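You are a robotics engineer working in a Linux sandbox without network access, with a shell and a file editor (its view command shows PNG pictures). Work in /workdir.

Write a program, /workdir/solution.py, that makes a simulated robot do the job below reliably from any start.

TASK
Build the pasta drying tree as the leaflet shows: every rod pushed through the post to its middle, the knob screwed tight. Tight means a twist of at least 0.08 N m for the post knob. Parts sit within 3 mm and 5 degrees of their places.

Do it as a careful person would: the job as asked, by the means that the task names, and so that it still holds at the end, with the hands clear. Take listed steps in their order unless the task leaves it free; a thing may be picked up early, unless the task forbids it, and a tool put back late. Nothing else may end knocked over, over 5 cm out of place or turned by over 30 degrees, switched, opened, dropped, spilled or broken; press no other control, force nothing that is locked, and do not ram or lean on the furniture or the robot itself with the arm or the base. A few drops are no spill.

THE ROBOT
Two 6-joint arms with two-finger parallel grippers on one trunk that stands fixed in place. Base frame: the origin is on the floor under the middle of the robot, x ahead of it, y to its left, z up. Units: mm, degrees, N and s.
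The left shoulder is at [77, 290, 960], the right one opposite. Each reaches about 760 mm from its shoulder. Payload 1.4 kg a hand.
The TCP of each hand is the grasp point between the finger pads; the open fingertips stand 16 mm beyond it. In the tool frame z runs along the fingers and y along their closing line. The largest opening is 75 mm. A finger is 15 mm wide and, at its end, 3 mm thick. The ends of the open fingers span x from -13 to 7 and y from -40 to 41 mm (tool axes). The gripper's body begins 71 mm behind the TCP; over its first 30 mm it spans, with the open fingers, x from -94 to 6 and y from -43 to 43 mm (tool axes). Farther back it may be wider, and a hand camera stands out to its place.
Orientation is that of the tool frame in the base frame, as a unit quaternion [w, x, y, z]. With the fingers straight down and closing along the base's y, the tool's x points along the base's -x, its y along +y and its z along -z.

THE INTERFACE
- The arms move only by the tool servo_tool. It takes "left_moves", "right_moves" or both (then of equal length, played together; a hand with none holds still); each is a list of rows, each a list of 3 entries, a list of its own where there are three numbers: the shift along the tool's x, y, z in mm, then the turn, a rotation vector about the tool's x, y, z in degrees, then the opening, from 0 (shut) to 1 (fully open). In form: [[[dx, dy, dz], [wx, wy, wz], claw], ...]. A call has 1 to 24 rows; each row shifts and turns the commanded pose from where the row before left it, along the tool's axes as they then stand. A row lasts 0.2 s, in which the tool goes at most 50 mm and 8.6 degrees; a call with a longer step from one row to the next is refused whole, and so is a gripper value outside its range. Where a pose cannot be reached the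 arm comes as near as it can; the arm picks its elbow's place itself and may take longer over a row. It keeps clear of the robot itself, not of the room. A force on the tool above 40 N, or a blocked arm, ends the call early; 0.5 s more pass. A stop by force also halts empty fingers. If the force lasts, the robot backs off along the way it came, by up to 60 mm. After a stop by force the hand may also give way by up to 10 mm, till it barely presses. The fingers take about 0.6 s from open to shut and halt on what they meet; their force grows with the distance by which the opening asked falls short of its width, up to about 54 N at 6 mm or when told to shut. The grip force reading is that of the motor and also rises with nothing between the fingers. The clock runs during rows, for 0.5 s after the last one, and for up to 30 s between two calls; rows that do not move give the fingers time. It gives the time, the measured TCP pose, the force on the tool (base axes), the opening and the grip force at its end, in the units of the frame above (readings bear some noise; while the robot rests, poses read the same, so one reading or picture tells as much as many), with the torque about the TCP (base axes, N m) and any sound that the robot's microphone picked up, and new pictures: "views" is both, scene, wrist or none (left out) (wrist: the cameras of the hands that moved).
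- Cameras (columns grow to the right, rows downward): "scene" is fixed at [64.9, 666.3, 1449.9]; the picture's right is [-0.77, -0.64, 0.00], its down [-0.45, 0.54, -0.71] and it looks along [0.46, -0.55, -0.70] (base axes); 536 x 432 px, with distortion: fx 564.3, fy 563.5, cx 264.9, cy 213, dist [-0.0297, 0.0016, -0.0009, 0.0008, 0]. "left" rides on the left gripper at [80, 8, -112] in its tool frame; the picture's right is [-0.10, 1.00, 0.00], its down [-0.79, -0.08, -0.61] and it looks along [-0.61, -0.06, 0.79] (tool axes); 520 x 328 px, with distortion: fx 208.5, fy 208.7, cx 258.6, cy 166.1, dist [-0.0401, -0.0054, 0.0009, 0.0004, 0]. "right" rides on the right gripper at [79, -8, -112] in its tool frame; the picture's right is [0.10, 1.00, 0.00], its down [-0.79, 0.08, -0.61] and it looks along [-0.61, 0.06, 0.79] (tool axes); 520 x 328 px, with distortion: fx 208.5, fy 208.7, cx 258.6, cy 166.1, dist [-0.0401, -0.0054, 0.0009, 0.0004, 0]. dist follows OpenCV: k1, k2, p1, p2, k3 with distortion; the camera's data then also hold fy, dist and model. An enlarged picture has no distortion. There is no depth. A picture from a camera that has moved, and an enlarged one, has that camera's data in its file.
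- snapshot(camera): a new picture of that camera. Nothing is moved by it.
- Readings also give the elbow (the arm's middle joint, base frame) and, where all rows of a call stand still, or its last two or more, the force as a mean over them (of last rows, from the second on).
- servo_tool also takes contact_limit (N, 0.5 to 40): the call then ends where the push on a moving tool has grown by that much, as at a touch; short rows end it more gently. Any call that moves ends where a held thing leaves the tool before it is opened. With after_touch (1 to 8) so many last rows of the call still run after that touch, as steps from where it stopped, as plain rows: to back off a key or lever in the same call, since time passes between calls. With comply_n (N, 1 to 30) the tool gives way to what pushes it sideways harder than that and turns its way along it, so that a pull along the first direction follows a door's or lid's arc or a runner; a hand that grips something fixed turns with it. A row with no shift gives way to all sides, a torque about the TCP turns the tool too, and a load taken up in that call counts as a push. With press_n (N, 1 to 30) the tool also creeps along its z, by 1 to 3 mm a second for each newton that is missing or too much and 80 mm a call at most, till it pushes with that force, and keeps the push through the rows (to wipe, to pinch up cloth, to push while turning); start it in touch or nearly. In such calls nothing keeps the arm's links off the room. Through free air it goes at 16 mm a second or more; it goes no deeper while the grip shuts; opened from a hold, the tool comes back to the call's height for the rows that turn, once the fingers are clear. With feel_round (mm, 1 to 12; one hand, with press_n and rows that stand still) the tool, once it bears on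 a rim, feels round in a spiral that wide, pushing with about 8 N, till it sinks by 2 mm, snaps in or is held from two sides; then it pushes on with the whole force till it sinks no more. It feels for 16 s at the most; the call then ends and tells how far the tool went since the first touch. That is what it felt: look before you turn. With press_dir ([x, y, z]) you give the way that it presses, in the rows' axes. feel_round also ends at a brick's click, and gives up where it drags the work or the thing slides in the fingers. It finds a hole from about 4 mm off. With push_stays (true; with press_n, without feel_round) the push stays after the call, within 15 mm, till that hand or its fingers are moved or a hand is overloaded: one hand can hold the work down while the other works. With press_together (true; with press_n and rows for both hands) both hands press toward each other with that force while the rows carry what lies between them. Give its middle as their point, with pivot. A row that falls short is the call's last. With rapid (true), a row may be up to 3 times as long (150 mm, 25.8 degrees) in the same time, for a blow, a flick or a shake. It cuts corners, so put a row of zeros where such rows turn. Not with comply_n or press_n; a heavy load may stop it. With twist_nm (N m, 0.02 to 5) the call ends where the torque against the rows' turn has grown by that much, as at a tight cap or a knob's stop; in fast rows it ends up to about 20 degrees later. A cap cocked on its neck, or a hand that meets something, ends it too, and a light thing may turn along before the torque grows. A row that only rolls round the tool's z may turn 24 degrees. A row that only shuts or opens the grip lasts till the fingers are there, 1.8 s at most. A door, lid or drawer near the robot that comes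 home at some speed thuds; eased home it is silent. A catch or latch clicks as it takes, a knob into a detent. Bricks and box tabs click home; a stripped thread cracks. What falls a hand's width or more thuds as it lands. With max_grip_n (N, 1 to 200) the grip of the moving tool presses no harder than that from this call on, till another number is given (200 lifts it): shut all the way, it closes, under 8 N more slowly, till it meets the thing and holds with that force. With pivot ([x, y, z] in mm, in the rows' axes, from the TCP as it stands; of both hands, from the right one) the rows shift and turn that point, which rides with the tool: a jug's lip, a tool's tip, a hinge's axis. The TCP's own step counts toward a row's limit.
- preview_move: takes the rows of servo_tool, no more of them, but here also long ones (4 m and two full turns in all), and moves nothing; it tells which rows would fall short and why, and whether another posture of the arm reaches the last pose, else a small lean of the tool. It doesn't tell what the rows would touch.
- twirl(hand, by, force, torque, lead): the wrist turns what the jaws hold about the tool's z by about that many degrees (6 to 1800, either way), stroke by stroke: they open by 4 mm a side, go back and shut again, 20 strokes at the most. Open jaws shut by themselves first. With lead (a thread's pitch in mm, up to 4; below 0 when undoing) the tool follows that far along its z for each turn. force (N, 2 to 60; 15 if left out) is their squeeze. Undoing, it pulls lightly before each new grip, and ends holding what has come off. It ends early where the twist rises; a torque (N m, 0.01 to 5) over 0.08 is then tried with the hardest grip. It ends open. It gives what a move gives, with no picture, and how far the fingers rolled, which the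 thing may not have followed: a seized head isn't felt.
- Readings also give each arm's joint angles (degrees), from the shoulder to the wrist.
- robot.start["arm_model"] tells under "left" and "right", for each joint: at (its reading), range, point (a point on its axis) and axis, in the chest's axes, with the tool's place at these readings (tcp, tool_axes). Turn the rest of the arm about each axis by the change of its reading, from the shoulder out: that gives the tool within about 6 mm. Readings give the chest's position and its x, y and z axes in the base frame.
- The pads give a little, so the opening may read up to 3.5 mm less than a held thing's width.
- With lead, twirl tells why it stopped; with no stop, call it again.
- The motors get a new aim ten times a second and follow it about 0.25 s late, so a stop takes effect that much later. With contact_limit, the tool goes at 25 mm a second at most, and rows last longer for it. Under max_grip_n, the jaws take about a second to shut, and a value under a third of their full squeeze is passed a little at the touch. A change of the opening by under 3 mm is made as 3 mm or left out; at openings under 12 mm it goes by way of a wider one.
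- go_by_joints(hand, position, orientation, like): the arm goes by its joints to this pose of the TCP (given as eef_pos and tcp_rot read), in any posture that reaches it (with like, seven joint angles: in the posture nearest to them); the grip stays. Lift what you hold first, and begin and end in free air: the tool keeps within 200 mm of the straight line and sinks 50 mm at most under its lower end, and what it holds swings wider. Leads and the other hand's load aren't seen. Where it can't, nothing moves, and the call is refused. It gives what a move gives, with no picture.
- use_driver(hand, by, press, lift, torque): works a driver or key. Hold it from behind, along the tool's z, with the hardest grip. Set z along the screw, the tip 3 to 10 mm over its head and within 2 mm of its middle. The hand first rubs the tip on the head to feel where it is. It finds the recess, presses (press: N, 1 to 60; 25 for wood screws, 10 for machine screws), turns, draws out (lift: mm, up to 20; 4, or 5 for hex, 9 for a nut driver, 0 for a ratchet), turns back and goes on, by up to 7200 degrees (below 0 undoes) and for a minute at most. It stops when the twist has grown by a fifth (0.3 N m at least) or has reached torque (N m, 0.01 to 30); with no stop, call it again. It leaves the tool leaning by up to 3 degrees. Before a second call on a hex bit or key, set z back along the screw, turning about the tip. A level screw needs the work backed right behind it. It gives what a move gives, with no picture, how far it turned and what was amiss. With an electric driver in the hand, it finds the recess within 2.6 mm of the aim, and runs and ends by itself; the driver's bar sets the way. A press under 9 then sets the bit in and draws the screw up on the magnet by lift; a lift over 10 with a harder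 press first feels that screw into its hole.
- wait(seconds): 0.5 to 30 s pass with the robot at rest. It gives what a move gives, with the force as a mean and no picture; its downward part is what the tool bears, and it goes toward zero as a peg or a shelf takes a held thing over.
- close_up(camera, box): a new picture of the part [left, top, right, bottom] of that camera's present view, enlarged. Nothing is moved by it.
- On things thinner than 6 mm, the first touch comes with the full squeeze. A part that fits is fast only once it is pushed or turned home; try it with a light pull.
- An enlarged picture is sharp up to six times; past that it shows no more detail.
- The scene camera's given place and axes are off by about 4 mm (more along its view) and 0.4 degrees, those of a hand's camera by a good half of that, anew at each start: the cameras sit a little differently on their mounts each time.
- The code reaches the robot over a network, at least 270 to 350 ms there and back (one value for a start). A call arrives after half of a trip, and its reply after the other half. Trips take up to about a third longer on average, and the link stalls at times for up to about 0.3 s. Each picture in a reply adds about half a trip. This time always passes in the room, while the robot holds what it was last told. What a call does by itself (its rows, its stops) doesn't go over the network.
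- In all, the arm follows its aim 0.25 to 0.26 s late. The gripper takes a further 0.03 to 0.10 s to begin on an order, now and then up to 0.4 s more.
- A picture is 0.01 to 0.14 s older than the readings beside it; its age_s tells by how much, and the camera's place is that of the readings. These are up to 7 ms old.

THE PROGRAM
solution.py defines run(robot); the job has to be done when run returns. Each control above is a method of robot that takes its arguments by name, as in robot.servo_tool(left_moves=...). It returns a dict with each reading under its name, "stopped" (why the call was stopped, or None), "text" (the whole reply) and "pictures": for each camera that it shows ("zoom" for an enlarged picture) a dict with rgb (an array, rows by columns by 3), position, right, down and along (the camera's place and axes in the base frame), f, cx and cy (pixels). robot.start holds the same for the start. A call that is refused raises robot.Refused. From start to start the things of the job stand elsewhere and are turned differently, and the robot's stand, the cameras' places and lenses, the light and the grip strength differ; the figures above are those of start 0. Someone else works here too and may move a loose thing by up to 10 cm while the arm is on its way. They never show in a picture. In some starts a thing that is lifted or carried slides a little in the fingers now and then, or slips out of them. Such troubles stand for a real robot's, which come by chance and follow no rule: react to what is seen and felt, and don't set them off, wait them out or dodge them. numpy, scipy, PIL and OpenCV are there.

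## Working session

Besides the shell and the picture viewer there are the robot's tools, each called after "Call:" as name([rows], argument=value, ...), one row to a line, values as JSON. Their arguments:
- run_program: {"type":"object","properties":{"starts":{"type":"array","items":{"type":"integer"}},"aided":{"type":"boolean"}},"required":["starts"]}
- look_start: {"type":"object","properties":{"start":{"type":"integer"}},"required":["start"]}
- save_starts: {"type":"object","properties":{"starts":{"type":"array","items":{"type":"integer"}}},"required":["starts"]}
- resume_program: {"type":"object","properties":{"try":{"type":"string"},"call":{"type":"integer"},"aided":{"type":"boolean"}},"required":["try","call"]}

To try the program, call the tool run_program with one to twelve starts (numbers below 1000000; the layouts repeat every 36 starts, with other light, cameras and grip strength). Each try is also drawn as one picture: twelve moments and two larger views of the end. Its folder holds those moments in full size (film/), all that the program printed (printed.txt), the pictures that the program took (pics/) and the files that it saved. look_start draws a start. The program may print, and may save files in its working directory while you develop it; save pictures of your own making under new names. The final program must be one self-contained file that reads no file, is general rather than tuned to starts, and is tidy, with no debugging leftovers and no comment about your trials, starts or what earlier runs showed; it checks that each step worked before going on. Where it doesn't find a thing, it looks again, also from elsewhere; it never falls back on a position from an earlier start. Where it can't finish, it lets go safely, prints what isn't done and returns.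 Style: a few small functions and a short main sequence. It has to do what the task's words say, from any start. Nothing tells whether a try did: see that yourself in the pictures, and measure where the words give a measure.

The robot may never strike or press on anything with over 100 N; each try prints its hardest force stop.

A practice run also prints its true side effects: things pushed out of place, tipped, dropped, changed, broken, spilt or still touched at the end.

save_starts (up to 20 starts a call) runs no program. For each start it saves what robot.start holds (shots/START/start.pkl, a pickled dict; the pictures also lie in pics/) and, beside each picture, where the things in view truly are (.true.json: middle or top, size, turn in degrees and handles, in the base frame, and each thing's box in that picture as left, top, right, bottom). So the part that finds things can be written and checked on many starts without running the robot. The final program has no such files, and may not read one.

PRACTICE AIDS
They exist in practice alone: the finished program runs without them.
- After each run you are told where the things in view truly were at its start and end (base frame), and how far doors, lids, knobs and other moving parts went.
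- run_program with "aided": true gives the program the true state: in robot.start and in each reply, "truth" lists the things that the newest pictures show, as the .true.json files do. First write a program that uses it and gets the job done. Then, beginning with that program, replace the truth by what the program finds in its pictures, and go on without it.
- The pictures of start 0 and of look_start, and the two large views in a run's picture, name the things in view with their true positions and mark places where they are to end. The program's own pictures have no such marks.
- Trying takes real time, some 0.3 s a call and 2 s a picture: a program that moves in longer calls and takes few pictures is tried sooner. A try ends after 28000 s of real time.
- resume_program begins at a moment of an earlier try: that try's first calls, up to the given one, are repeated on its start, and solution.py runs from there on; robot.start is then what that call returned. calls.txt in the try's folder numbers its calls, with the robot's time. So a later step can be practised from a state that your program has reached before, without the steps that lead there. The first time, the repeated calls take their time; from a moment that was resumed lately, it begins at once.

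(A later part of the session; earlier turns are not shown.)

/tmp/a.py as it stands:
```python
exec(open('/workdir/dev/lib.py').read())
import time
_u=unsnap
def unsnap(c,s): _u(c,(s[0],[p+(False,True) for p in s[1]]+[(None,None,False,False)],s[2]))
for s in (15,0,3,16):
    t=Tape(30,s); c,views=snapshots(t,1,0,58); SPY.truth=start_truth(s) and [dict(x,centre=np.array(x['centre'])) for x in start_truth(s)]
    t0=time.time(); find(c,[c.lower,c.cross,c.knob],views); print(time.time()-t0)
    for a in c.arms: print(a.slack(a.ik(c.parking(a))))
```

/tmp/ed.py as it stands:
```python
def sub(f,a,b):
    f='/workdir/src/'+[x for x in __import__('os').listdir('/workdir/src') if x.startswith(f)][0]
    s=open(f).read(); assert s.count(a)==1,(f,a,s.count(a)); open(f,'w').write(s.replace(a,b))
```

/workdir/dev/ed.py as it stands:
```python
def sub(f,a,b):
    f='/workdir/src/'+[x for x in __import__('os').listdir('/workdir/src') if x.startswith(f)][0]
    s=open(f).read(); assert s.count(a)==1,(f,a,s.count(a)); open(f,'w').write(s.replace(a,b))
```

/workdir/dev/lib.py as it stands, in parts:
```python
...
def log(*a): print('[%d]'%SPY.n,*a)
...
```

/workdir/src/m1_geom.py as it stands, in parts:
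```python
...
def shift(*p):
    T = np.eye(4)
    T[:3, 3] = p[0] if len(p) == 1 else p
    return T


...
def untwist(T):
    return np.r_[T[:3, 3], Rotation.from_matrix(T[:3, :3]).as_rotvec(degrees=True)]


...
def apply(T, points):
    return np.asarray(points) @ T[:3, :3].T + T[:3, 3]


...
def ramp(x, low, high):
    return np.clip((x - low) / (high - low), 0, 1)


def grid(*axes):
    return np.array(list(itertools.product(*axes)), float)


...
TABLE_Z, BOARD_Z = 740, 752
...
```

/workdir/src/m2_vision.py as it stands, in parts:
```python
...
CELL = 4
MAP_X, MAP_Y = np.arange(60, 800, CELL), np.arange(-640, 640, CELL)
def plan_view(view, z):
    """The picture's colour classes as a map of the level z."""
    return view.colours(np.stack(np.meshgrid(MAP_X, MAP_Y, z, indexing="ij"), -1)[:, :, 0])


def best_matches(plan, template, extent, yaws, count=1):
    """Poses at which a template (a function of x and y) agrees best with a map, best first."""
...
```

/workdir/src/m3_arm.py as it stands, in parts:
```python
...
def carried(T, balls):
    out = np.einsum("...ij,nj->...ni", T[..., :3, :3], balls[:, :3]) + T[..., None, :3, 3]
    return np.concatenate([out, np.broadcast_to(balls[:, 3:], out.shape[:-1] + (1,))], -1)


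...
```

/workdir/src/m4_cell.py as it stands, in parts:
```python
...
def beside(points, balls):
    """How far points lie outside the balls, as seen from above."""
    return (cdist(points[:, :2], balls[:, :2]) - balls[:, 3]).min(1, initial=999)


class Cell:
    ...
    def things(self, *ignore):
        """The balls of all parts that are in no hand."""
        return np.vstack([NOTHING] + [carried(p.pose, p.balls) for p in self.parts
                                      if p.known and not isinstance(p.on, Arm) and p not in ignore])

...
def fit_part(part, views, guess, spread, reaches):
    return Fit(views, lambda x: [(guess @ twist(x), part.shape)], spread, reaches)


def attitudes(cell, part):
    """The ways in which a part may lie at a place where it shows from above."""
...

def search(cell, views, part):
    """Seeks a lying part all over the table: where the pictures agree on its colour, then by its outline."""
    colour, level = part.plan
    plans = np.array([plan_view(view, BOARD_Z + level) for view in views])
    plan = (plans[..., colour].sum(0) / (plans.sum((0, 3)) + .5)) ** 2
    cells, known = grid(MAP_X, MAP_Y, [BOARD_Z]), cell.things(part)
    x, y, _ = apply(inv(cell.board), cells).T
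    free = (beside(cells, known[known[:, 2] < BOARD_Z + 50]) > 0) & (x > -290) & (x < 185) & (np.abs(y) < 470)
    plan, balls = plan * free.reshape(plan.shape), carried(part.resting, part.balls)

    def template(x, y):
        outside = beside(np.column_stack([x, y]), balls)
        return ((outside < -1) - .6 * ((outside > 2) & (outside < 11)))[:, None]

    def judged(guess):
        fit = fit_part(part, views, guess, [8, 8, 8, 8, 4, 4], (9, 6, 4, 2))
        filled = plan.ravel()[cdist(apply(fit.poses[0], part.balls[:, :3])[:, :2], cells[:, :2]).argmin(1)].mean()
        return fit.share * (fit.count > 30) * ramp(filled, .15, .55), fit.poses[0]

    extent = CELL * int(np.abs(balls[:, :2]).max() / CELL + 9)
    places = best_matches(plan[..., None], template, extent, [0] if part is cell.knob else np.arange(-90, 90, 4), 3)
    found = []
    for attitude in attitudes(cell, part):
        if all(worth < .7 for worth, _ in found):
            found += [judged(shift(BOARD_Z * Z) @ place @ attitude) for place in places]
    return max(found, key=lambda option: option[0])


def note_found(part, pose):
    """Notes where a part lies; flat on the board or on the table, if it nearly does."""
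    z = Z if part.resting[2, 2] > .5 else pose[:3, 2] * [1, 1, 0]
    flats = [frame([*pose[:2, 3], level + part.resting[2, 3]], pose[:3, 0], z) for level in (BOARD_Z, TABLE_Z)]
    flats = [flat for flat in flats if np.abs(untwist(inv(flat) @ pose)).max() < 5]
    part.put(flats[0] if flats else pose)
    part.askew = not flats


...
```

```bash
cd /workdir; python3 - <<'E'
exec(open('dev/ed.py').read())
s=open('src/m4_cell.py').read()
a=s.index('def search(cell'); b=s.index('def note_found(')
s=s[:a]+'''def search_level(cell, views, part, floor):
    """Poses of a part on that level, with their worth: where the pictures agree on its colour, and by its outline."""
    colour, height = part.plan
    plans = np.array([plan_view(view, floor + height) for view in views])
    plan = (plans[..., colour].sum(0) / (plans.sum((0, 3)) + .5)) ** 2
    cells, known = grid(MAP_X, MAP_Y, [floor]), cell.things(part)
    x, y, _ = apply(inv(cell.board), cells).T
    free = (beside(cells, known[known[:, 2] < BOARD_Z + 50]) > 0) & (x > -290) & (x < 185) & (np.abs(y) < 470)
    plan, balls = plan * free.reshape(plan.shape), carried(part.resting, part.balls)

    def template(x, y):
        outside = beside(np.column_stack([x, y]), balls)
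        return ((outside < -1) - .6 * ((outside > 2) & (outside < 11)))[:, None]

    extent = CELL * int(np.abs(balls[:, :2]).max() / CELL + 9)
    places = best_matches(plan[..., None], template, extent, [0] if part is cell.knob else np.arange(-90, 90, 4), 3)
    for attitude, place in itertools.product(attitudes(cell, part), places):
        guess = shift(floor * Z) @ place @ attitude
        filled = plan.ravel()[cdist(apply(guess, part.balls[:, :3])[:, :2], cells[:, :2]).argmin(1)].mean()
        if filled > .25:
            fit = fit_part(part, views, guess, [8, 8, 8, 8, 4, 4], (9, 6, 4, 2))
            log('    candidate', untwist(fit.poses[0]), fit.count, round(fit.share, 2), round(filled, 2)) #dev
            yield fit.share * (fit.count > 30) * ramp(filled, .15, .55), fit.poses[0]


def search(cell, views, part):
    """The likeliest pose of a lying part anywhere on the table, and how well the pictures bear it out."""
    best = 0, np.eye(4)
    for floor in (BOARD_Z, TABLE_Z):
        for found in search_level(cell, views, part, floor):
            best = max(best, found, key=lambda option: option[0])
            if best[0] > .7:
                return best
    return best


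'''+s[b:]
open('src/m4_cell.py','w').write(s)
E
python3 /tmp/a.py 2>&1 | grep -v '^ '| cut -c1-150
```

```text
[58]     candidate [483.9 -50.6 763.8   0.1   0.1 -67.2] 1441 0.73 0.89
[58]     candidate [484.  -50.7 763.6   0.1   0.2 -67.1] 1095 0.59 0.89
[58]     candidate [494.9 -75.8 763.1   0.4   0.2 -67. ] 822 0.47 0.73
[58]     candidate [467.7 -12.  763.7  -0.1   0.5 -67.1] 721 0.37 0.73
[58]     candidate [484.  -50.7 763.7   0.3   0.  -67.1] 1099 0.6 0.88
[58]     candidate [495.5 -77.3 762.3   5.3  -2.8 -66.7] 579 0.35 0.73
[58]     candidate [471.4 -26.  767.3  29.8 -19.6 -65.1] 491 0.31 0.73
[58]     candidate [484.  -50.7 763.7  -0.1   0.3 -67.1] 1086 0.59 0.88
[58]     candidate [495.2 -77.  763.3  -0.    0.4 -67. ] 796 0.46 0.73
[58]     candidate [467.3 -11.2 763.7  -0.3   0.7 -67.1] 684 0.34 0.73
[58]     candidate [484.  -50.7 763.6   0.1   0.2 -67.1] 1094 0.59 0.9
[58]     candidate [474.8 -29.  763.7  -0.    0.3 -67.2] 848 0.44 0.78
[58]     candidate [495.2 -76.3 763.    0.5   0.2 -67. ] 821 0.47 0.76
[58]     candidate [484.1 -50.7 763.5   0.4   0.  -67.1] 1103 0.6 0.88
[58]     candidate [478.5 -36.9 762.9   2.5  -1.8 -67.3] 820 0.44 0.77
[58]     candidate [495.1 -75.9 762.6   2.6  -1.6 -67.1] 728 0.43 0.77
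[58]     candidate [484.  -50.7 763.6  -0.    0.3 -67.1] 1089 0.59 0.88
[58]     candidate [473.1 -26.6 763.  -13.2  11.  -65.4] 435 0.23 0.77
[58]     candidate [494.5 -75.2 758.4 -20.4  13.5 -66.2] 527 0.3 0.77
[58]     candidate [365.  -79.3 752.1  -2.6   0.3  -0.3] 509 0.7 0.93
[58]     candidate [445.9  37.8 745.8   6.6   3.2  -0.2] 219 0.28 0.94
[58]     candidate [ 517.  -130.5  752.6   10.1   -3.1   -0.5] 184 0.3 0.62
[58]     candidate [342.9 -77.6 770.5   2.2  74.1  -2. ] 346 0.42 0.93
[58]     candidate [422.4  36.8 765.8   2.8  80.6  -2.1] 312 0.35 0.89
[58]     candidate [ 500.9 -147.3  759.9  -14.9   76.5   12.4] 245 0.38 0.72
[58]     candidate [349.3 -94.4 770.6 -30.9  72.5  38.2] 369 0.44 0.9
[58]     candidate [430.8  26.1 768.3 -16.   78.4  25.4] 248 0.28 0.91
[58]     candidate [ 507.1 -156.   764.6  -37.2   72.2   42.4] 195 0.31 0.8
[58]     candidate [366.4 -99.5 767.1 -56.9  52.8  79.3] 309 0.4 0.75
[58]     candidate [449.9  14.2 766.7 -69.1  56.8  79.5] 200 0.24 0.91
[58]     candidate [ 517.9 -152.7  768.3  -63.6   56.7   78.1] 184 0.32 0.77
[58]     candidate [378.3 -93.6 767.2 -85.8  43.5 104.4] 304 0.36 0.93
[58]     candidate [463.6  21.1 766.3 -93.7  29.8 113.9] 211 0.25 0.89
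[58]     candidate [ 522.8 -146.4  769.   -94.8   30.6  112.5] 186 0.32 0.78
[58]     candidate [ 379.2  -78.3  771.4 -117.3    1.5  135.6] 305 0.37 0.94
[58]     candidate [ 466.6   37.6  764.9  116.4    4.3 -134.2] 245 0.29 0.91
[58]     candidate [ 538.1 -136.4  766.8  115.2    3.3 -136.3] 226 0.39 0.68
[58]     candidate [ 379.4  -64.4  764.2   77.8   34.3 -113.9] 290 0.34 0.89
[58]     candidate [ 459.8   46.5  769.9   88.1   30.  -115.3] 247 0.3 0.9
[58]     candidate [ 528.1 -126.8  761.    88.2   37.  -109.2] 227 0.35 0.79
[58]     candidate [364.2 -56.8 765.6  49.8  52.6 -77.6] 338 0.4 0.86
[58]     candidate [451.   55.  760.6  52.8  64.2 -69.3] 233 0.28 0.9
[58]     candidate [ 512.7 -119.1  763.5   63.6   61.4  -74.8] 246 0.38 0.82
[58]     candidate [350.4 -61.8 769.   31.4  67.8 -40.8] 371 0.44 0.93
[58]     candidate [428.6  47.9 765.9  24.7  72.1 -34.8] 227 0.25 0.92
[58]     candidate [ 501.9 -116.8  771.4   36.7   72.2  -42.2] 212 0.32 0.82
[58]     candidate [365.  -79.3 752.1  -2.7   0.3  -0.2] 509 0.7 0.85
[58]     candidate [ 697.  -108.3  742.    -0.2   -0.5   -0. ] 159 0.33 0.71
[58]     candidate [697.2  32.7 744.   -1.7   0.9  -0.1] 150 0.42 0.85
[58]     candidate [343.6 -81.9 767.9  -7.4  69.8   6.9] 338 0.41 0.8
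[58]     candidate [ 679.2 -112.5  753.    -2.    77.1    1.8] 151 0.33 0.7
[58]     candidate [689.6  34.2 752.5   4.1  76.2  -3.4] 154 0.48 0.86
[58]     candidate [349.5 -94.4 769.8 -30.4  71.2  38.7] 368 0.45 0.81
[58]     candidate [ 690.6 -119.5  748.8  -29.2   74.3   36.3] 169 0.35 0.8
[58]     candidate [692.2  19.9 754.6 -31.8  71.8  39.4] 141 0.41 0.85
[58]     candidate [366.4 -98.5 764.5 -60.4  56.1  77.8] 301 0.39 0.71
[58]     candidate [ 702.1 -122.   761.5  -73.2   55.1   81.5] 177 0.39 0.69
[58]     candidate [693.8  14.5 757.5 -54.7  61.6  72.1] 120 0.33 0.85
[58]     candidate [378.4 -94.2 766.6 -78.8  38.8 110.5] 306 0.38 0.78
[58]     candidate [ 701.4 -116.8  763.3  -88.7   37.4  108.6] 169 0.41 0.68
[58]     candidate [707.4  19.7 759.6 -85.3  37.6 109.3] 135 0.42 0.81
[58]     candidate [ 386.   -76.5  765.5  102.4    4.9 -144. ] 263 0.32 0.56
[58]     candidate [ 722.2 -108.4  759.1 -113.1    1.7  139.3] 127 0.33 0.74
[58]     candidate [ 725.9   29.5  749.9 -109.3    3.9  140.2] 103 0.37 0.85
[58]     candidate [ 380.2  -64.5  765.9   83.3   35.  -112.1] 294 0.35 0.87
[58]     candidate [ 713.7  -90.7  756.    87.9   36.5 -109.4] 159 0.36 0.84
[58]     candidate [ 711.1   47.   758.7   81.8   41.7 -106.3] 128 0.4 0.85
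[58]     candidate [365.6 -60.7 765.   56.2  55.4 -77.1] 321 0.38 0.78
[58]     candidate [704.7 -86.2 760.2  69.   56.7 -79.3] 174 0.34 0.89
[58]     candidate [704.6  51.6 759.6  69.6  58.3 -78. ] 147 0.38 0.85
[58]     candidate [350.5 -62.1 766.7  28.8  64.  -40.9] 363 0.43 0.9
[58]     candidate [680.2 -96.  757.8  20.5  73.8 -30.5] 174 0.38 0.85
[58]     candidate [684.7  43.2 756.4  26.1  72.8 -35.3] 139 0.4 0.82
[58] search lower foot [483.9 -50.6 763.8   0.1   0.1 -67.2] 0.73 False true [481 -51 764] y113 t0 err [3. 0. 0.]
[58]     candidate [546.6 400.1 763.4  -3.5  -0.4   0.3] 430 0.39 0.61
[58]     candidate [516.8 391.3 768.1  -7.2  -0.    1.4] 330 0.32 0.53
[58]     candidate [702.1  17.4 760.7   0.4   1.2 -85.6] 313 0.33 0.5
[58]     candidate [548.7 400.3 759.7   9.7  -0.    0.4] 468 0.45 0.62
[58]     candidate [517.6 397.8 762.1  16.    2.9   2. ] 376 0.37 0.54
[58]     candidate [700.6  18.7 760.4   1.6  -2.8 -90.8] 341 0.35 0.55
[58]     candidate [546.8 395.6 770.8 -17.3   2.7   1.2] 331 0.41 0.62
[58]     candidate [519.8 392.5 772.7 -19.4   1.9   4.7] 251 0.36 0.54
[58]     candidate [678.5  21.8 773.5 -17.3  17.6 -82.2] 340 0.53 0.55
[58]     candidate [560.  435.9 748.4   9.2   0.5   4. ] 486 0.47 0.71
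[58]     candidate [699.3  66.2 760.6   1.5  -1.  -87.3] 307 0.33 0.66
[58]     candidate [602.7 443.3 741.7   1.6   1.6   3.3] 332 0.31 0.6
[58]     candidate [553.7 424.2 752.2   9.1  -0.3   1.1] 498 0.49 0.72
[58]     candidate [702.2  65.6 756.9   9.1 -10.  -89.5] 290 0.3 0.72
[58]     candidate [588.4 424.7 752.2   9.6  -0.2   0.6] 389 0.36 0.61
[58]     candidate [554.5 432.6 755.4 -22.5   0.4   3.6] 338 0.61 0.72
[58]     candidate [676.3  58.4 773.7 -16.7  16.9 -82.6] 330 0.52 0.72
[58]     candidate [574.2 433.2 754.  -21.    1.6   3.8] 289 0.49 0.61
[58]     candidate [365.  -79.3 752.1  -2.6   0.3  -0.3] 509 0.7 0.93
[58]     candidate [457.5 377.9 759.6  -2.6   0.9   0. ] 125 0.28 0.83
[58]     candidate [498.  380.8 753.3  -8.6  -1.1   0.1] 183 0.37 0.79
[58]     candidate [342.9 -77.6 770.5   2.2  74.1  -2. ] 346 0.42 0.93
[58]     candidate [441.8 387.7 775.7   5.7  84.7  -4.4] 160 0.33 0.76
[58]     candidate [484.5 404.6 766.    7.2  79.8  -5.7] 158 0.34 0.79
[58]     candidate [349.3 -94.4 770.6 -30.9  72.5  38.2] 369 0.44 0.9
[58]     candidate [443.8 372.1 770.6 -25.3  76.2  33.1] 139 0.33 0.73
[58]     candidate [484.4 374.2 764.9 -30.3  69.6  39.5] 179 0.4 0.64
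[58]     candidate [366.4 -99.5 767.1 -56.9  52.8  79.3] 309 0.4 0.75
[58]     candidate [456.8 364.2 770.5 -57.5  60.6  73.7] 143 0.34 0.66
[58]     candidate [497.8 367.2 767.3 -55.5  63.7  70.2] 169 0.39 0.64
[58]     candidate [378.3 -93.6 767.2 -85.8  43.5 104.4] 304 0.36 0.93
[58]     candidate [475.9 378.5 769.9 -91.5  36.  109.4] 142 0.31 0.66
[58]     candidate [512.6 377.9 767.4 -92.1  36.1 108.8] 154 0.3 0.72
[58]     candidate [ 379.2  -78.3  771.4 -117.3    1.5  135.6] 305 0.37 0.94
[58]     candidate [ 478.1  376.8  778.  -111.7    0.3  140.8] 177 0.4 0.84
[58]     candidate [ 528.4  411.   760.6 -113.9   -0.1  139. ] 184 0.44 0.72
[58]     candidate [ 379.4  -64.4  764.2   77.8   34.3 -113.9] 290 0.34 0.89
[58]     candidate [ 474.   395.4  772.7   90.    36.6 -109.3] 135 0.36 0.79
[58]     candidate [ 512.6  400.9  771.2   89.5   38.7 -107.6] 161 0.43 0.68
[58]     candidate [364.2 -56.8 765.6  49.8  52.6 -77.6] 338 0.4 0.86
[58]     candidate [455.1 401.3 771.2  55.5  62.7 -71.1] 131 0.36 0.77
[58]     candidate [492.6 402.2 770.6  59.6  58.5 -75.9] 139 0.35 0.58
[58]     candidate [350.4 -61.8 769.   31.4  67.8 -40.8] 371 0.44 0.93
[58]     candidate [448.8 397.  774.3  39.1  73.2 -43.4] 166 0.39 0.8
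[58]     candidate [483.6 401.9 772.1  35.3  74.7 -40. ] 196 0.43 0.72
[58]     candidate [365.  -79.3 752.1  -2.7   0.3  -0.2] 509 0.7 0.85
[58]     candidate [ 697.  -108.3  742.    -0.2   -0.5   -0. ] 159 0.33 0.71
[58]     candidate [697.2  32.7 744.   -1.7   0.9  -0.1] 150 0.42 0.85
[58]     candidate [343.6 -81.9 767.9  -7.4  69.8   6.9] 338 0.41 0.8
[58]     candidate [ 679.2 -112.5  753.    -2.    77.1    1.8] 151 0.33 0.7
[58]     candidate [689.6  34.2 752.5   4.1  76.2  -3.4] 154 0.48 0.86
[58]     candidate [349.5 -94.4 769.8 -30.4  71.2  38.7] 368 0.45 0.81
[58]     candidate [ 690.6 -119.5  748.8  -29.2   74.3   36.3] 169 0.35 0.8
[58]     candidate [692.2  19.9 754.6 -31.8  71.8  39.4] 141 0.41 0.85
[58]     candidate [366.4 -98.5 764.5 -60.4  56.1  77.8] 301 0.39 0.71
[58]     candidate [ 702.1 -122.   761.5  -73.2   55.1   81.5] 177 0.39 0.69
[58]     candidate [693.8  14.5 757.5 -54.7  61.6  72.1] 120 0.33 0.85
[58]     candidate [378.4 -94.2 766.6 -78.8  38.8 110.5] 306 0.38 0.78
[58]     candidate [ 701.4 -116.8  763.3  -88.7   37.4  108.6] 169 0.41 0.68
[58]     candidate [707.4  19.7 759.6 -85.3  37.6 109.3] 135 0.42 0.81
[58]     candidate [ 386.   -76.5  765.5  102.4    4.9 -144. ] 263 0.32 0.56
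[58]     candidate [ 722.2 -108.4  759.1 -113.1    1.7  139.3] 127 0.33 0.74
[58]     candidate [ 725.9   29.5  749.9 -109.3    3.9  140.2] 103 0.37 0.85
[58]     candidate [ 380.2  -64.5  765.9   83.3   35.  -112.1] 294 0.35 0.87
[58]     candidate [ 713.7  -90.7  756.    87.9   36.5 -109.4] 159 0.36 0.84
[58]     candidate [ 711.1   47.   758.7   81.8   41.7 -106.3] 128 0.4 0.85
[58]     candidate [365.6 -60.7 765.   56.2  55.4 -77.1] 321 0.38 0.78
[58]     candidate [704.7 -86.2 760.2  69.   56.7 -79.3] 174 0.34 0.89
[58]     candidate [704.6  51.6 759.6  69.6  58.3 -78. ] 147 0.38 0.85
[58]     candidate [350.5 -62.1 766.7  28.8  64.  -40.9] 363 0.43 0.9
[58]     candidate [680.2 -96.  757.8  20.5  73.8 -30.5] 174 0.38 0.85
[58]     candidate [684.7  43.2 756.4  26.1  72.8 -35.3] 139 0.4 0.82
[58] search knob [365.  -79.3 752.1  -2.7   0.3  -0.2] 0.7 False true [363 -79 771] y-138 t0 err [ 2. -0.  0.]
[58]     candidate [546.6 400.1 763.4  -3.5  -0.4   0.3] 430 0.39 0.61
[58]     candidate [516.8 391.3 768.1  -7.2  -0.    1.4] 330 0.32 0.53
[58]     candidate [702.1  17.4 760.7   0.4   1.2 -85.6] 313 0.33 0.5
[58]     candidate [548.7 400.3 759.7   9.7  -0.    0.4] 468 0.45 0.62
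[58]     candidate [517.6 397.8 762.1  16.    2.9   2. ] 376 0.37 0.54
[58]     candidate [700.6  18.7 760.4   1.6  -2.8 -90.8] 341 0.35 0.55
[58]     candidate [546.8 395.6 770.8 -17.3   2.7   1.2] 331 0.41 0.62
[58]     candidate [519.8 392.5 772.7 -19.4   1.9   4.7] 251 0.36 0.54
[58]     candidate [678.5  21.8 773.5 -17.3  17.6 -82.2] 340 0.53 0.55
[58]     candidate [560.  435.9 748.4   9.2   0.5   4. ] 486 0.47 0.71
[58]     candidate [699.3  66.2 760.6   1.5  -1.  -87.3] 307 0.33 0.66
[58]     candidate [602.7 443.3 741.7   1.6   1.6   3.3] 332 0.31 0.6
[58]     candidate [553.7 424.2 752.2   9.1  -0.3   1.1] 498 0.49 0.72
[58]     candidate [702.2  65.6 756.9   9.1 -10.  -89.5] 290 0.3 0.72
[58]     candidate [588.4 424.7 752.2   9.6  -0.2   0.6] 389 0.36 0.61
[58]     candidate [554.5 432.6 755.4 -22.5   0.4   3.6] 338 0.61 0.72
[58]     candidate [676.3  58.4 773.7 -16.7  16.9 -82.6] 330 0.52 0.72
[58]     candidate [574.2 433.2 754.  -21.    1.6   3.8] 289 0.49 0.61
[58] search cross foot [554.5 432.6 755.4 -22.5   0.4   3.6] 0.61 True true [551 428 760] y-179 t22 err [ 4.  5. -5.]
30.011123180389404
6.61314668438321
7.3690381645168515
[58]     candidate [451.  241.4 761.9  -0.3  -0.3  10.7] 828 0.49 0.85
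[58]     candidate [413.6  26.9 764.4   0.1   0.2   3.9] 1272 0.61 0.84
[58]     candidate [419.9 235.6 761.9  -0.5  -0.4  10.9] 535 0.31 0.7
[58]     candidate [450.8 241.6 762.3   1.3  -0.3  11. ] 778 0.45 0.84
[58]     candidate [413.6  26.9 764.4   0.2   0.2   3.9] 1270 0.61 0.84
[58]     candidate [416.9 234.6 766.4  13.3   0.7   9.2] 370 0.23 0.71
[58]     candidate [450.8 241.3 761.4  -5.1  -0.4  10.5] 768 0.45 0.84
[58]     candidate [413.6  26.9 764.4  -0.    0.2   3.9] 1274 0.61 0.84
[58]     candidate [419.8 236.8 763.  -18.3  -1.6  10.4] 433 0.28 0.71
[58]     candidate [413.6  26.9 764.4   0.1   0.2   3.9] 1271 0.61 0.89
[58]     candidate [451.  241.4 761.9  -0.4  -0.3  10.8] 831 0.49 0.85
[58]     candidate [450.6  29.6 764.4   0.2   0.4   3.8] 608 0.28 0.76
[58]     candidate [413.6  26.9 764.4   0.2   0.2   3.9] 1270 0.61 0.88
[58]     candidate [450.9 241.6 762.3   1.3  -0.3  11. ] 779 0.45 0.85
[58]     candidate [454.5  29.1 764.3  21.1  -0.9   2.6] 489 0.24 0.77
[58]     candidate [413.6  26.9 764.4  -0.1   0.2   3.9] 1280 0.61 0.88
[58]     candidate [457.6 244.5 757.2 -14.4  -1.   12.1] 522 0.33 0.85
[58]     candidate [458.3  29.1 762.1 -15.7   0.6   3.4] 476 0.23 0.77
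[58]     candidate [451.1 241.4 761.9  -0.8  -0.4  10.7] 1006 0.65 0.85
[58]     candidate [413.5  27.  764.5   0.2   0.2   3.9] 928 0.49 0.84
[58]     candidate [415.2 234.5 761.6  -1.3  -0.4  10.8] 558 0.36 0.7
[58]     candidate [451.1 241.5 762.   -0.2  -0.4  10.8] 990 0.64 0.84
[58]     candidate [413.5  27.  764.5   0.4   0.2   3.9] 929 0.49 0.84
[58]     candidate [415.8 234.4 762.3   0.6  -0.7  10.3] 544 0.34 0.71
[58]     candidate [451.1 241.4 761.9  -1.2  -0.4  10.8] 1004 0.65 0.84
[58]     candidate [413.5  27.1 764.5  -0.1   0.2   3.8] 918 0.48 0.84
[58]     candidate [418.1 235.8 761.9 -10.8  -0.5  10.3] 434 0.28 0.71
[58]     candidate [413.5  27.  764.5   0.2   0.2   3.9] 933 0.49 0.89
[58]     candidate [451.2 241.4 761.9  -0.9  -0.4  10.7] 1003 0.65 0.85
[58]     candidate [427.9  27.9 764.4   0.    0.3   3.9] 756 0.39 0.76
[58]     candidate [413.4  27.4 763.4   2.8  -0.4   3.6] 941 0.49 0.88
[58]     candidate [451.1 241.4 762.   -0.2  -0.4  10.8] 995 0.64 0.85
[58]     candidate [434.3  29.6 762.1  23.    0.8   3.5] 473 0.25 0.77
[58]     candidate [413.7  26.3 763.   -2.3  -0.7   4.1] 949 0.5 0.88
[58]     candidate [451.2 241.4 761.9  -1.4  -0.5  10.8] 1003 0.65 0.85
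[58]     candidate [437.1  28.4 763.8  -3.    0.6   3.5] 654 0.34 0.77
[58]     candidate [400.3 -80.8 752.6  -0.9  -0.8   0.3] 549 0.75 0.7
[58] search knob [400.3 -80.8 752.6  -0.9  -0.8   0.3] 0.75 False true [397 -80 771] y164 t0 err [ 3. -1.  0.]
[58]     candidate [451.  241.4 761.9  -0.3  -0.3  10.7] 828 0.49 0.85
[58]     candidate [413.6  26.9 764.4   0.1   0.2   3.9] 1272 0.61 0.84
< truncated lines 210-258 >
...9 0.24 0.77
[58]     candidate [386.4  26.2 762.7   8.3  -0.8   2.9] 559 0.28 0.77
[58]     candidate [413.6  26.9 764.4  -0.1   0.2   3.9] 1280 0.61 0.88
[58]     candidate [458.3  29.1 762.1 -15.7   0.6   3.4] 476 0.23 0.77
[58]     candidate [386.3  24.6 763.3  -9.5  -0.    3.8] 549 0.28 0.77
[58] search lower foot [413.6  26.9 764.4  -0.1   0.2   3.9] 0.61 False true [411  28 764] y4 t0 err [ 3. -1.  0.]
30.89331555366516
7.912196055970611
7.828163413509969
[55]     candidate [489.7 281.1 762.3   1.9  -0.1   0.3] 755 0.56 0.86
[55]     candidate [467.7  59.2 762.9  -0.7  -0.5  47.5] 1361 0.74 0.79
[55]     candidate [489.9 281.2 762.2   1.8  -0.1   0.4] 969 0.79 0.86
[55]     candidate [552.5 -78.8 752.    1.3  -2.7   0. ] 562 0.78 0.93
[55] search cross foot [489.9 281.2 762.2   1.8  -0.1   0.4] 0.79 False true [491 278 764] y0 t0 err [-1.  3.  0.]
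[55]     candidate [467.7  59.2 762.9  -0.7  -0.5  47.5] 1361 0.74 0.79
[55]     candidate [552.5 -78.8 752.    1.3  -2.7   0. ] 562 0.78 0.93
[55] search knob [552.5 -78.8 752.    1.3  -2.7   0. ] 0.78 False true [550 -81 771] y53 t0 err [2. 2. 0.]
[55]     candidate [467.7  59.2 762.9  -0.7  -0.5  47.5] 1361 0.74 0.79
[55] search lower foot [467.7  59.2 762.9  -0.7  -0.5  47.5] 0.74 False true [467  57 764] y47 t0 err [1. 2. 0.]
4.699676036834717
5.081169693633797
10.56448522534177
[58]     candidate [363.1 -49.6 764.1  -0.8  -1.   84.8] 1416 0.7 0.86
[58]     candidate [363.3 -49.6 764.   -1.1  -1.5  84.7] 978 0.54 0.86
[58]     candidate [294.6 125.4 763.6   0.7   0.4   1.1] 972 0.68 0.82
[58]     candidate [330.9 126.2 763.4   0.9   0.4   1. ] 603 0.39 0.7
[58]     candidate [363.4 -49.6 764.   -1.1  -1.4  84.7] 980 0.54 0.85
[58]     candidate [294.6 125.5 763.6   0.8   0.4   1.1] 970 0.68 0.81
[58]     candidate [331.3 126.3 763.6   1.3   0.6   0.9] 611 0.39 0.7
[58]     candidate [363.3 -49.6 764.   -1.2  -1.5  84.8] 984 0.54 0.85
[58]     candidate [294.6 125.4 763.5   0.6   0.4   1.1] 970 0.68 0.81
[58]     candidate [330.8 126.2 763.4   0.8   0.4   1. ] 603 0.39 0.7
[58]     candidate [363.2 -49.6 764.   -1.1  -1.4  84.8] 991 0.54 0.86
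[58]     candidate [294.6 125.4 763.5   0.7   0.4   1.1] 974 0.68 0.73
[58]     candidate [362.  -63.1 764.4  -0.9  -1.9  84.8] 775 0.42 0.75
[58]     candidate [363.4 -49.6 764.   -1.1  -1.4  84.7] 979 0.54 0.85
[58]     candidate [294.6 125.5 763.6   0.8   0.4   1.1] 967 0.67 0.73
[58]     candidate [362.  -63.1 764.4  -0.3  -1.3  84.7] 762 0.41 0.74
[58]     candidate [363.2 -49.6 763.9  -0.9  -1.2  84.8] 1003 0.55 0.85
[58]     candidate [294.6 125.4 763.5   0.6   0.4   1.1] 971 0.68 0.73
[58]     candidate [362.  -63.1 764.4  -1.2  -2.2  84.8] 775 0.42 0.74
[58]     candidate [374.2  38.4 748.5  -2.    3.8  -0.1] 197 0.25 0.93
[58]     candidate [389.5 124.1 745.7   9.8  -0.9   0.2] 230 0.32 0.91
[58]     candidate [ 358.  -139.   748.2    6.5    2.8    0.1] 229 0.32 0.8
[58]     candidate [353.1  47.5 770.9  11.3  78.4  -8.9] 309 0.32 0.91
[58]     candidate [366.8 120.  769.3  -2.1  84.    1.1] 246 0.29 0.92
[58]     candidate [ 336.9 -146.5  768.2   -7.8   76.7    6.4] 274 0.32 0.79
[58]     candidate [357.5  26.2 768.1 -23.1  77.4  31.2] 211 0.22 0.93
[58]     candidate [375.8 106.  762.3 -34.   71.8  40.7] 245 0.29 0.92
[58]     candidate [ 338.6 -151.5  766.1  -14.2   75.7   24.8] 268 0.34 0.74
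[58]     candidate [363.3  20.8 770.3 -56.9  64.   70.2] 260 0.3 0.93
[58]     candidate [397.6 107.4 763.8 -74.3  50.9  84.8] 304 0.37 0.9
[58]     candidate [ 361.3 -156.3  764.5  -58.4   55.8   78.1] 249 0.34 0.76
[58]     candidate [385.3  30.1 769.4 -94.6  26.  116.3] 241 0.28 0.93
[58]     candidate [399.5 107.9 762.8 -74.3  53.4  96.2] 301 0.37 0.91
[58]     candidate [ 370.8 -150.7  767.8 -100.6   17.5  121.2] 280 0.36 0.79
[58]     candidate [ 389.3   45.3  769.7  104.5    7.8 -140.5] 278 0.32 0.92
[58]     candidate [ 405.7  123.4  761.7  114.4   14.6 -127.8] 312 0.37 0.86
[58]     candidate [ 371.8 -148.7  768.6 -107.1   20.4  129.2] 280 0.36 0.83
[58]     candidate [ 388.6   50.2  768.    93.    12.8 -128.4] 299 0.34 0.92
[58]     candidate [399.2 140.5 764.5  77.   57.6 -91.7] 261 0.33 0.9
[58]     candidate [ 369.4 -127.4  770.7   98.1   27.1 -114.3] 205 0.25 0.79
[58]     candidate [367.1  56.  767.1  57.3  51.6 -80.9] 231 0.28 0.93
[58]     candidate [395.4 144.9 767.4  72.   53.3 -82.3] 264 0.34 0.88
[58]     candidate [ 351.3 -122.1  764.5   44.3   68.7  -62.5] 234 0.3 0.79
[58]     candidate [358.3  55.5 764.9  18.1  71.5 -29. ] 273 0.3 0.9
[58]     candidate [376.8 134.8 761.   32.5  73.9 -38.6] 275 0.33 0.89
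[58]     candidate [ 341.5 -127.9  768.7   26.5   75.9  -33.6] 212 0.27 0.82
[58]     candidate [365.3  45.7 744.9   1.6  -0.1   0.2] 287 0.38 0.94
[58]     candidate [358.9 -82.  733.6  -1.6   3.6   0.3] 190 0.26 0.94
[58]     candidate [389.2 129.6 742.9 -12.    3.2  -0.3] 210 0.28 0.93
[58]     candidate [351.1  54.  760.3  11.3  82.4  -8.9] 283 0.29 0.91
[58]     candidate [340.2 -77.6 754.5   4.   79.4  -3. ] 291 0.33 0.93
[58]     candidate [369.2 134.3 761.3  -0.6  77.6   0.6] 296 0.34 0.9
[58]     candidate [358.4  31.2 759.5 -26.1  73.7  34.5] 193 0.21 0.94
[58]     candidate [347.  -93.4 751.6 -26.1  70.6  36.5] 256 0.31 0.94
[58]     candidate [378.3 117.3 761.1 -38.6  72.5  43.2] 231 0.28 0.91
[58]     candidate [366.5  25.5 759.8 -59.8  61.6  73.8] 265 0.31 0.93
[58]     candidate [364.9 -98.1 745.1 -68.7  53.3  82. ] 209 0.27 0.93
[58]     candidate [399.6 113.8 760.9 -74.6  51.4  84.9] 267 0.33 0.91
[58]     candidate [ 388.6   34.6  765.  -100.6   18.3  120.4] 225 0.26 0.92
[58]     candidate [376.7 -88.3 749.1 -96.6  26.6 115.5] 234 0.28 0.94
[58]     candidate [403.9 116.4 760.3 -79.1  44.9 103.5] 266 0.32 0.93
[58]     candidate [ 392.3   50.9  765.6  114.6   14.4 -128.7] 310 0.34 0.93
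[58]     candidate [ 381.9  -77.3  754.6  116.2    1.7 -137. ] 281 0.32 0.94
[58]     candidate [ 408.3  134.5  754.6  119.5    8.8 -129.1] 238 0.29 0.84
[58]     candidate [ 388.    55.9  763.5  101.7   19.2 -119.1] 269 0.31 0.88
[58]     candidate [ 375.3  -64.8  746.3   92.4   28.6 -114.9] 258 0.29 0.94
[58]     candidate [ 400.3  145.9  762.5   73.6   46.3 -103. ] 254 0.34 0.88
[58]     candidate [363.2  61.  762.3  59.4  63.1 -72.5] 300 0.36 0.86
[58]     candidate [363.  -59.5 740.9  64.5  57.  -78.7] 236 0.28 0.93
[58]     candidate [394.5 149.  763.3  71.4  63.  -74.3] 262 0.33 0.92
[58]     candidate [359.8  59.4 762.9  23.   76.2 -31.7] 256 0.29 0.92
[58]     candidate [348.2 -65.8 754.5  28.5  71.2 -37.5] 254 0.3 0.94
[58]     candidate [372.9 147.6 762.4  23.2  74.1 -33. ] 263 0.31 0.91
[58] search lower foot [363.1 -49.6 764.1  -0.8  -1.   84.8] 0.7 False true [361 -51 764] y-95 t0 err [2. 1. 0.]
[58]     candidate [294.6 125.4 763.6   0.7   0.4   1.1] 972 0.68 0.82
[58]     candidate [330.9 126.2 763.4   0.9   0.4   1. ] 603 0.39 0.7
[58]     candidate [263.2 124.7 763.7   0.5   0.4   1.2] 526 0.43 0.67
[58]     candidate [294.6 125.5 763.6   0.8   0.4   1.1] 970 0.68 0.81
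[58]     candidate [331.3 126.3 763.6   1.3   0.6   0.9] 611 0.39 0.7
[58]     candidate [263.  125.  763.9   0.9   0.5   1.1] 522 0.44 0.68
[58]     candidate [294.6 125.4 763.5   0.6   0.4   1.1] 970 0.68 0.81
[58]     candidate [330.8 126.2 763.4   0.8   0.4   1. ] 603 0.39 0.7
[58]     candidate [263.5 122.  759.8 -12.6  -0.4   1.2] 386 0.34 0.68
[58]     candidate [294.6 125.4 763.5   0.7   0.4   1.1] 974 0.68 0.73
[58]     candidate [326.8 126.1 763.5   0.9   0.4   0.9] 618 0.4 0.67
[58]     candidate [258.2 124.7 763.7   0.5   0.5   1.2] 503 0.42 0.62
[58]     candidate [294.6 125.5 763.6   0.8   0.4   1.1] 967 0.67 0.73
[58]     candidate [330.8 126.2 763.4   1.    0.4   1. ] 603 0.39 0.67
[58]     candidate [261.7 124.8 763.7   0.6   0.5   1.2] 522 0.43 0.62
[58]     candidate [294.6 125.4 763.5   0.6   0.4   1.1] 971 0.68 0.73
[58]     candidate [332.4 123.2 759.1 -11.9   0.7   0.5] 436 0.3 0.67
[58]     candidate [263.5 121.6 758.8 -14.5  -0.6   1. ] 390 0.35 0.62
[58]     candidate [389.5 124.1 745.7   9.8  -0.9   0.2] 230 0.32 0.91
[58]     candidate [265.7 124.4 749.3   8.6   5.2   0.5] 164 0.33 0.91
[58]     candidate [ 178.9 -130.8  751.4   -1.6    3.7   -0. ] 175 0.61 0.67
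[58]     candidate [366.8 120.  769.3  -2.1  84.    1.1] 246 0.29 0.92
[58]     candidate [247.  123.8 769.8   6.5  81.9  -5.2] 205 0.36 0.89
[58]     candidate [ 157.1 -126.6  763.1    1.5   78.4   -1.2] 117 0.43 0.49
[58]     candidate [375.8 106.  762.3 -34.   71.8  40.7] 245 0.29 0.92
[58]     candidate [257.7 106.8 763.1 -38.4  66.8  46.6] 178 0.31 0.89
[58]     candidate [ 164.9 -143.9  764.8  -33.5   73.    40.1] 110 0.36 0.61
[58]     candidate [397.6 107.4 763.8 -74.3  50.9  84.8] 304 0.37 0.9
[58]     candidate [270.5 106.7 767.6 -61.9  55.   79.5] 180 0.31 0.9
[58]     candidate [ 180.  -149.4  764.1  -60.2   59.4   75.3] 100 0.32 0.55
[58]     candidate [399.5 107.9 762.8 -74.3  53.4  96.2] 301 0.37 0.91
[58]     candidate [278.2 108.5 768.5 -74.   50.4  98.7] 189 0.32 0.89
[58]     candidate [ 193.5 -144.9  765.1  -85.5   43.2  104.4] 87 0.27 0.82
[58]     candidate [ 405.7  123.4  761.7  114.4   14.6 -127.8] 312 0.37 0.86
[58]     candidate [ 281.7  130.6  765.   104.7    5.8 -142.5] 200 0.33 0.9
[58]     candidate [ 192.3 -128.5  759.7 -107.4    5.8  140.4] 135 0.41 0.65
[58]     candidate [399.2 140.5 764.5  77.   57.6 -91.7] 261 0.33 0.9
[58]     candidate [ 277.3  138.1  767.8   84.1   43.8 -104. ] 158 0.28 0.88
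[58]     candidate [ 188.6 -118.4  764.5   84.4   37.8 -109.3] 114 0.36 0.48
[58]     candidate [395.4 144.9 767.4  72.   53.3 -82.3] 264 0.34 0.88
[58]     candidate [273.  142.2 767.4  63.6  56.1 -79.2] 182 0.33 0.89
[58]     candidate [ 181.6 -114.9  764.8   62.3   59.1  -76.1] 115 0.35 0.64
[58]     candidate [376.8 134.8 761.   32.5  73.9 -38.6] 275 0.33 0.89
[58]     candidate [252.6 136.7 768.1  31.5  75.4 -37.7] 174 0.32 0.89
[58]     candidate [ 163.6 -113.1  769.    31.    73.   -38.2] 101 0.35 0.52
[58]     candidate [389.2 129.6 742.9 -12.    3.2  -0.3] 210 0.28 0.93
[58]     candidate [ 178.9 -130.8  751.4   -1.5    3.3   -0. ] 180 0.62 0.76
[58]     candidate [319.6 125.7 745.7  -5.5  -0.1   0.4] 145 0.23 0.89
[58]     candidate [369.2 134.3 761.3  -0.6  77.6   0.6] 296 0.34 0.9
[58]     candidate [ 157.1 -126.6  762.6    1.6   77.4   -1.4] 119 0.44 0.54
[58]     candidate [304.4 133.6 752.8   3.5  80.   -2.6] 211 0.26 0.85
[58]     candidate [378.3 117.3 761.1 -38.6  72.5  43.2] 231 0.28 0.91
[58]     candidate [ 164.5 -143.6  764.4  -31.8   73.1   39. ] 112 0.37 0.53
[58]     candidate [308.5 116.8 761.9 -29.8  70.9  38.7] 208 0.28 0.89
[58]     candidate [399.6 113.8 760.9 -74.6  51.4  84.9] 267 0.33 0.91
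[58]     candidate [ 179.4 -149.3  763.6  -58.5   59.3   74.9] 106 0.32 0.57
[58]     candidate [321.4 105.  761.4 -65.6  58.9  76.5] 197 0.28 0.9
[58]     candidate [403.9 116.4 760.3 -79.1  44.9 103.5] 266 0.32 0.93
[58]     candidate [ 187.7 -136.9  755.7  -92.    21.3  121.5] 117 0.36 0.73
[58]     candidate [333.6 112.  755.4 -84.2  41.6 106.1] 189 0.25 0.91
[58]     candidate [ 408.3  134.5  754.6  119.5    8.8 -129.1] 238 0.29 0.84
[58]     candidate [ 192.  -129.1  759.1 -105.5    7.7  140.5] 134 0.41 0.6
[58]     candidate [ 341.   132.4  754.2  108.5    8.3 -137.3] 193 0.25 0.91
[58]     candidate [ 400.3  145.9  762.5   73.6   46.3 -103. ] 254 0.34 0.88
[58]     candidate [ 187.6 -117.7  764.5   82.    39.9 -107.8] 121 0.38 0.66
[58]     candidate [ 331.6  145.6  754.3   78.4   39.7 -108.7] 187 0.27 0.91
[58]     candidate [394.5 149.  763.3  71.4  63.  -74.3] 262 0.33 0.92
[58]     candidate [ 177.1 -105.8  757.6   58.5   61.3  -73.2] 89 0.26 0.39
[58]     candidate [313.4 146.6 764.1  51.8  68.1 -65.7] 213 0.31 0.91
[58]     candidate [372.9 147.6 762.4  23.2  74.1 -33. ] 263 0.31 0.91
[58]     candidate [ 161.8 -113.   759.2   26.4   73.2  -35. ] 110 0.35 0.67
[58]     candidate [312.  141.9 756.2  37.3  72.1 -43.1] 192 0.26 0.9
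[58] search cross foot [294.6 125.4 763.5   0.7   0.4   1.1] 0.68 False true [293 124 764] y1 t0 err [2. 1. 0.]
[58]     candidate [ 178.9 -130.8  751.4   -1.6    3.7   -0. ] 175 0.61 0.67
[58]     candidate [249.7 110.3 756.    9.3  -0.5   0. ] 86 0.2 0.39
[58]     candidate [ 157.1 -126.6  763.1    1.5   78.4   -1.2] 117 0.43 0.49
[58]     candidate [231.8 109.7 760.1 -11.1  79.5   8.6] 165 0.32 0.36
[58]     candidate [ 164.9 -143.9  764.8  -33.5   73.    40.1] 110 0.36 0.61
[58]     candidate [325.   91.  769.  -11.3  73.2  23.5] 150 0.2 0.25
[58]     candidate [ 180.  -149.4  764.1  -60.2   59.4   75.3] 100 0.32 0.55
[58]     candidate [ 193.5 -144.9  765.1  -85.5   43.2  104.4] 87 0.27 0.82
[58]     candidate [ 362.4   89.8  775.9 -107.8   17.2  117.5] 154 0.18 0.25
[58]     candidate [ 192.3 -128.5  759.7 -107.4    5.8  140.4] 135 0.41 0.65
[58]     candidate [ 271.4  110.3  759.2 -109.    12.7  134.5] 149 0.26 0.31
[58]     candidate [ 188.6 -118.4  764.5   84.4   37.8 -109.3] 114 0.36 0.48
[58]     candidate [ 181.6 -114.9  764.8   62.3   59.1  -76.1] 115 0.35 0.64
[58]     candidate [ 163.6 -113.1  769.    31.    73.   -38.2] 101 0.35 0.52
[58]     candidate [ 178.9 -130.8  751.4   -1.5    3.3   -0. ] 180 0.62 0.76
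[58]     candidate [ 486.8 -198.4  740.    -4.8   -0.9   -0. ] 185 0.29 0.7
[58]     candidate [484.   50.1 737.6 -12.6  -3.5   0.3] 172 0.23 0.55
[58]     candidate [ 157.1 -126.6  762.6    1.6   77.4   -1.4] 119 0.44 0.54
[58]     candidate [ 164.5 -143.6  764.4  -31.8   73.1   39. ] 112 0.37 0.53
[58]     candidate [ 179.4 -149.3  763.6  -58.5   59.3   74.9] 106 0.32 0.57
[58]     candidate [ 487.5 -211.9  754.2  -63.9   57.3   77.7] 207 0.32 0.64
[58]     candidate [481.7  37.4 757.3 -62.3  59.4  76. ] 201 0.25 0.6
[58]     candidate [ 187.7 -136.9  755.7  -92.    21.3  121.5] 117 0.36 0.73
[58]     candidate [ 497.5 -203.2  759.5  -87.3   39.3  106.9] 156 0.26 0.44
[58]     candidate [496.7  43.1 755.7 -88.8  36.1 109.8] 175 0.22 0.45
[58]     candidate [ 192.  -129.1  759.1 -105.5    7.7  140.5] 134 0.41 0.6
[58]     candidate [ 502.6 -194.9  756.6  108.4    1.8 -142.3] 210 0.33 0.43
[58]     candidate [ 501.6   52.3  752.4 -102.1    8.1  142. ] 141 0.19 0.46
[58]     candidate [ 187.6 -117.7  764.5   82.    39.9 -107.8] 121 0.38 0.66
[58]     candidate [ 495.3 -178.   760.4   88.5   41.3 -105.4] 213 0.3 0.5
[58]     candidate [ 498.3   68.1  754.8   85.2   41.2 -105.7] 186 0.23 0.45
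[58]     candidate [ 177.1 -105.8  757.6   58.5   61.3  -73.2] 89 0.26 0.39
[58]     candidate [ 488.  -176.   753.9   61.    58.6  -76.4] 200 0.29 0.67
[58]     candidate [487.6  76.3 748.3  55.5  62.4 -71.9] 178 0.22 0.46
[58]     candidate [ 161.8 -113.   759.2   26.4   73.2  -35. ] 110 0.35 0.67
[58] search knob [ 178.9 -130.8  751.4   -1.5    3.3   -0. ] 0.62 False true [ 179 -132  771] y119 t0 err [-0.  1.  0.]
29.08624529838562
6.865198143388213
9.496842232526106
```

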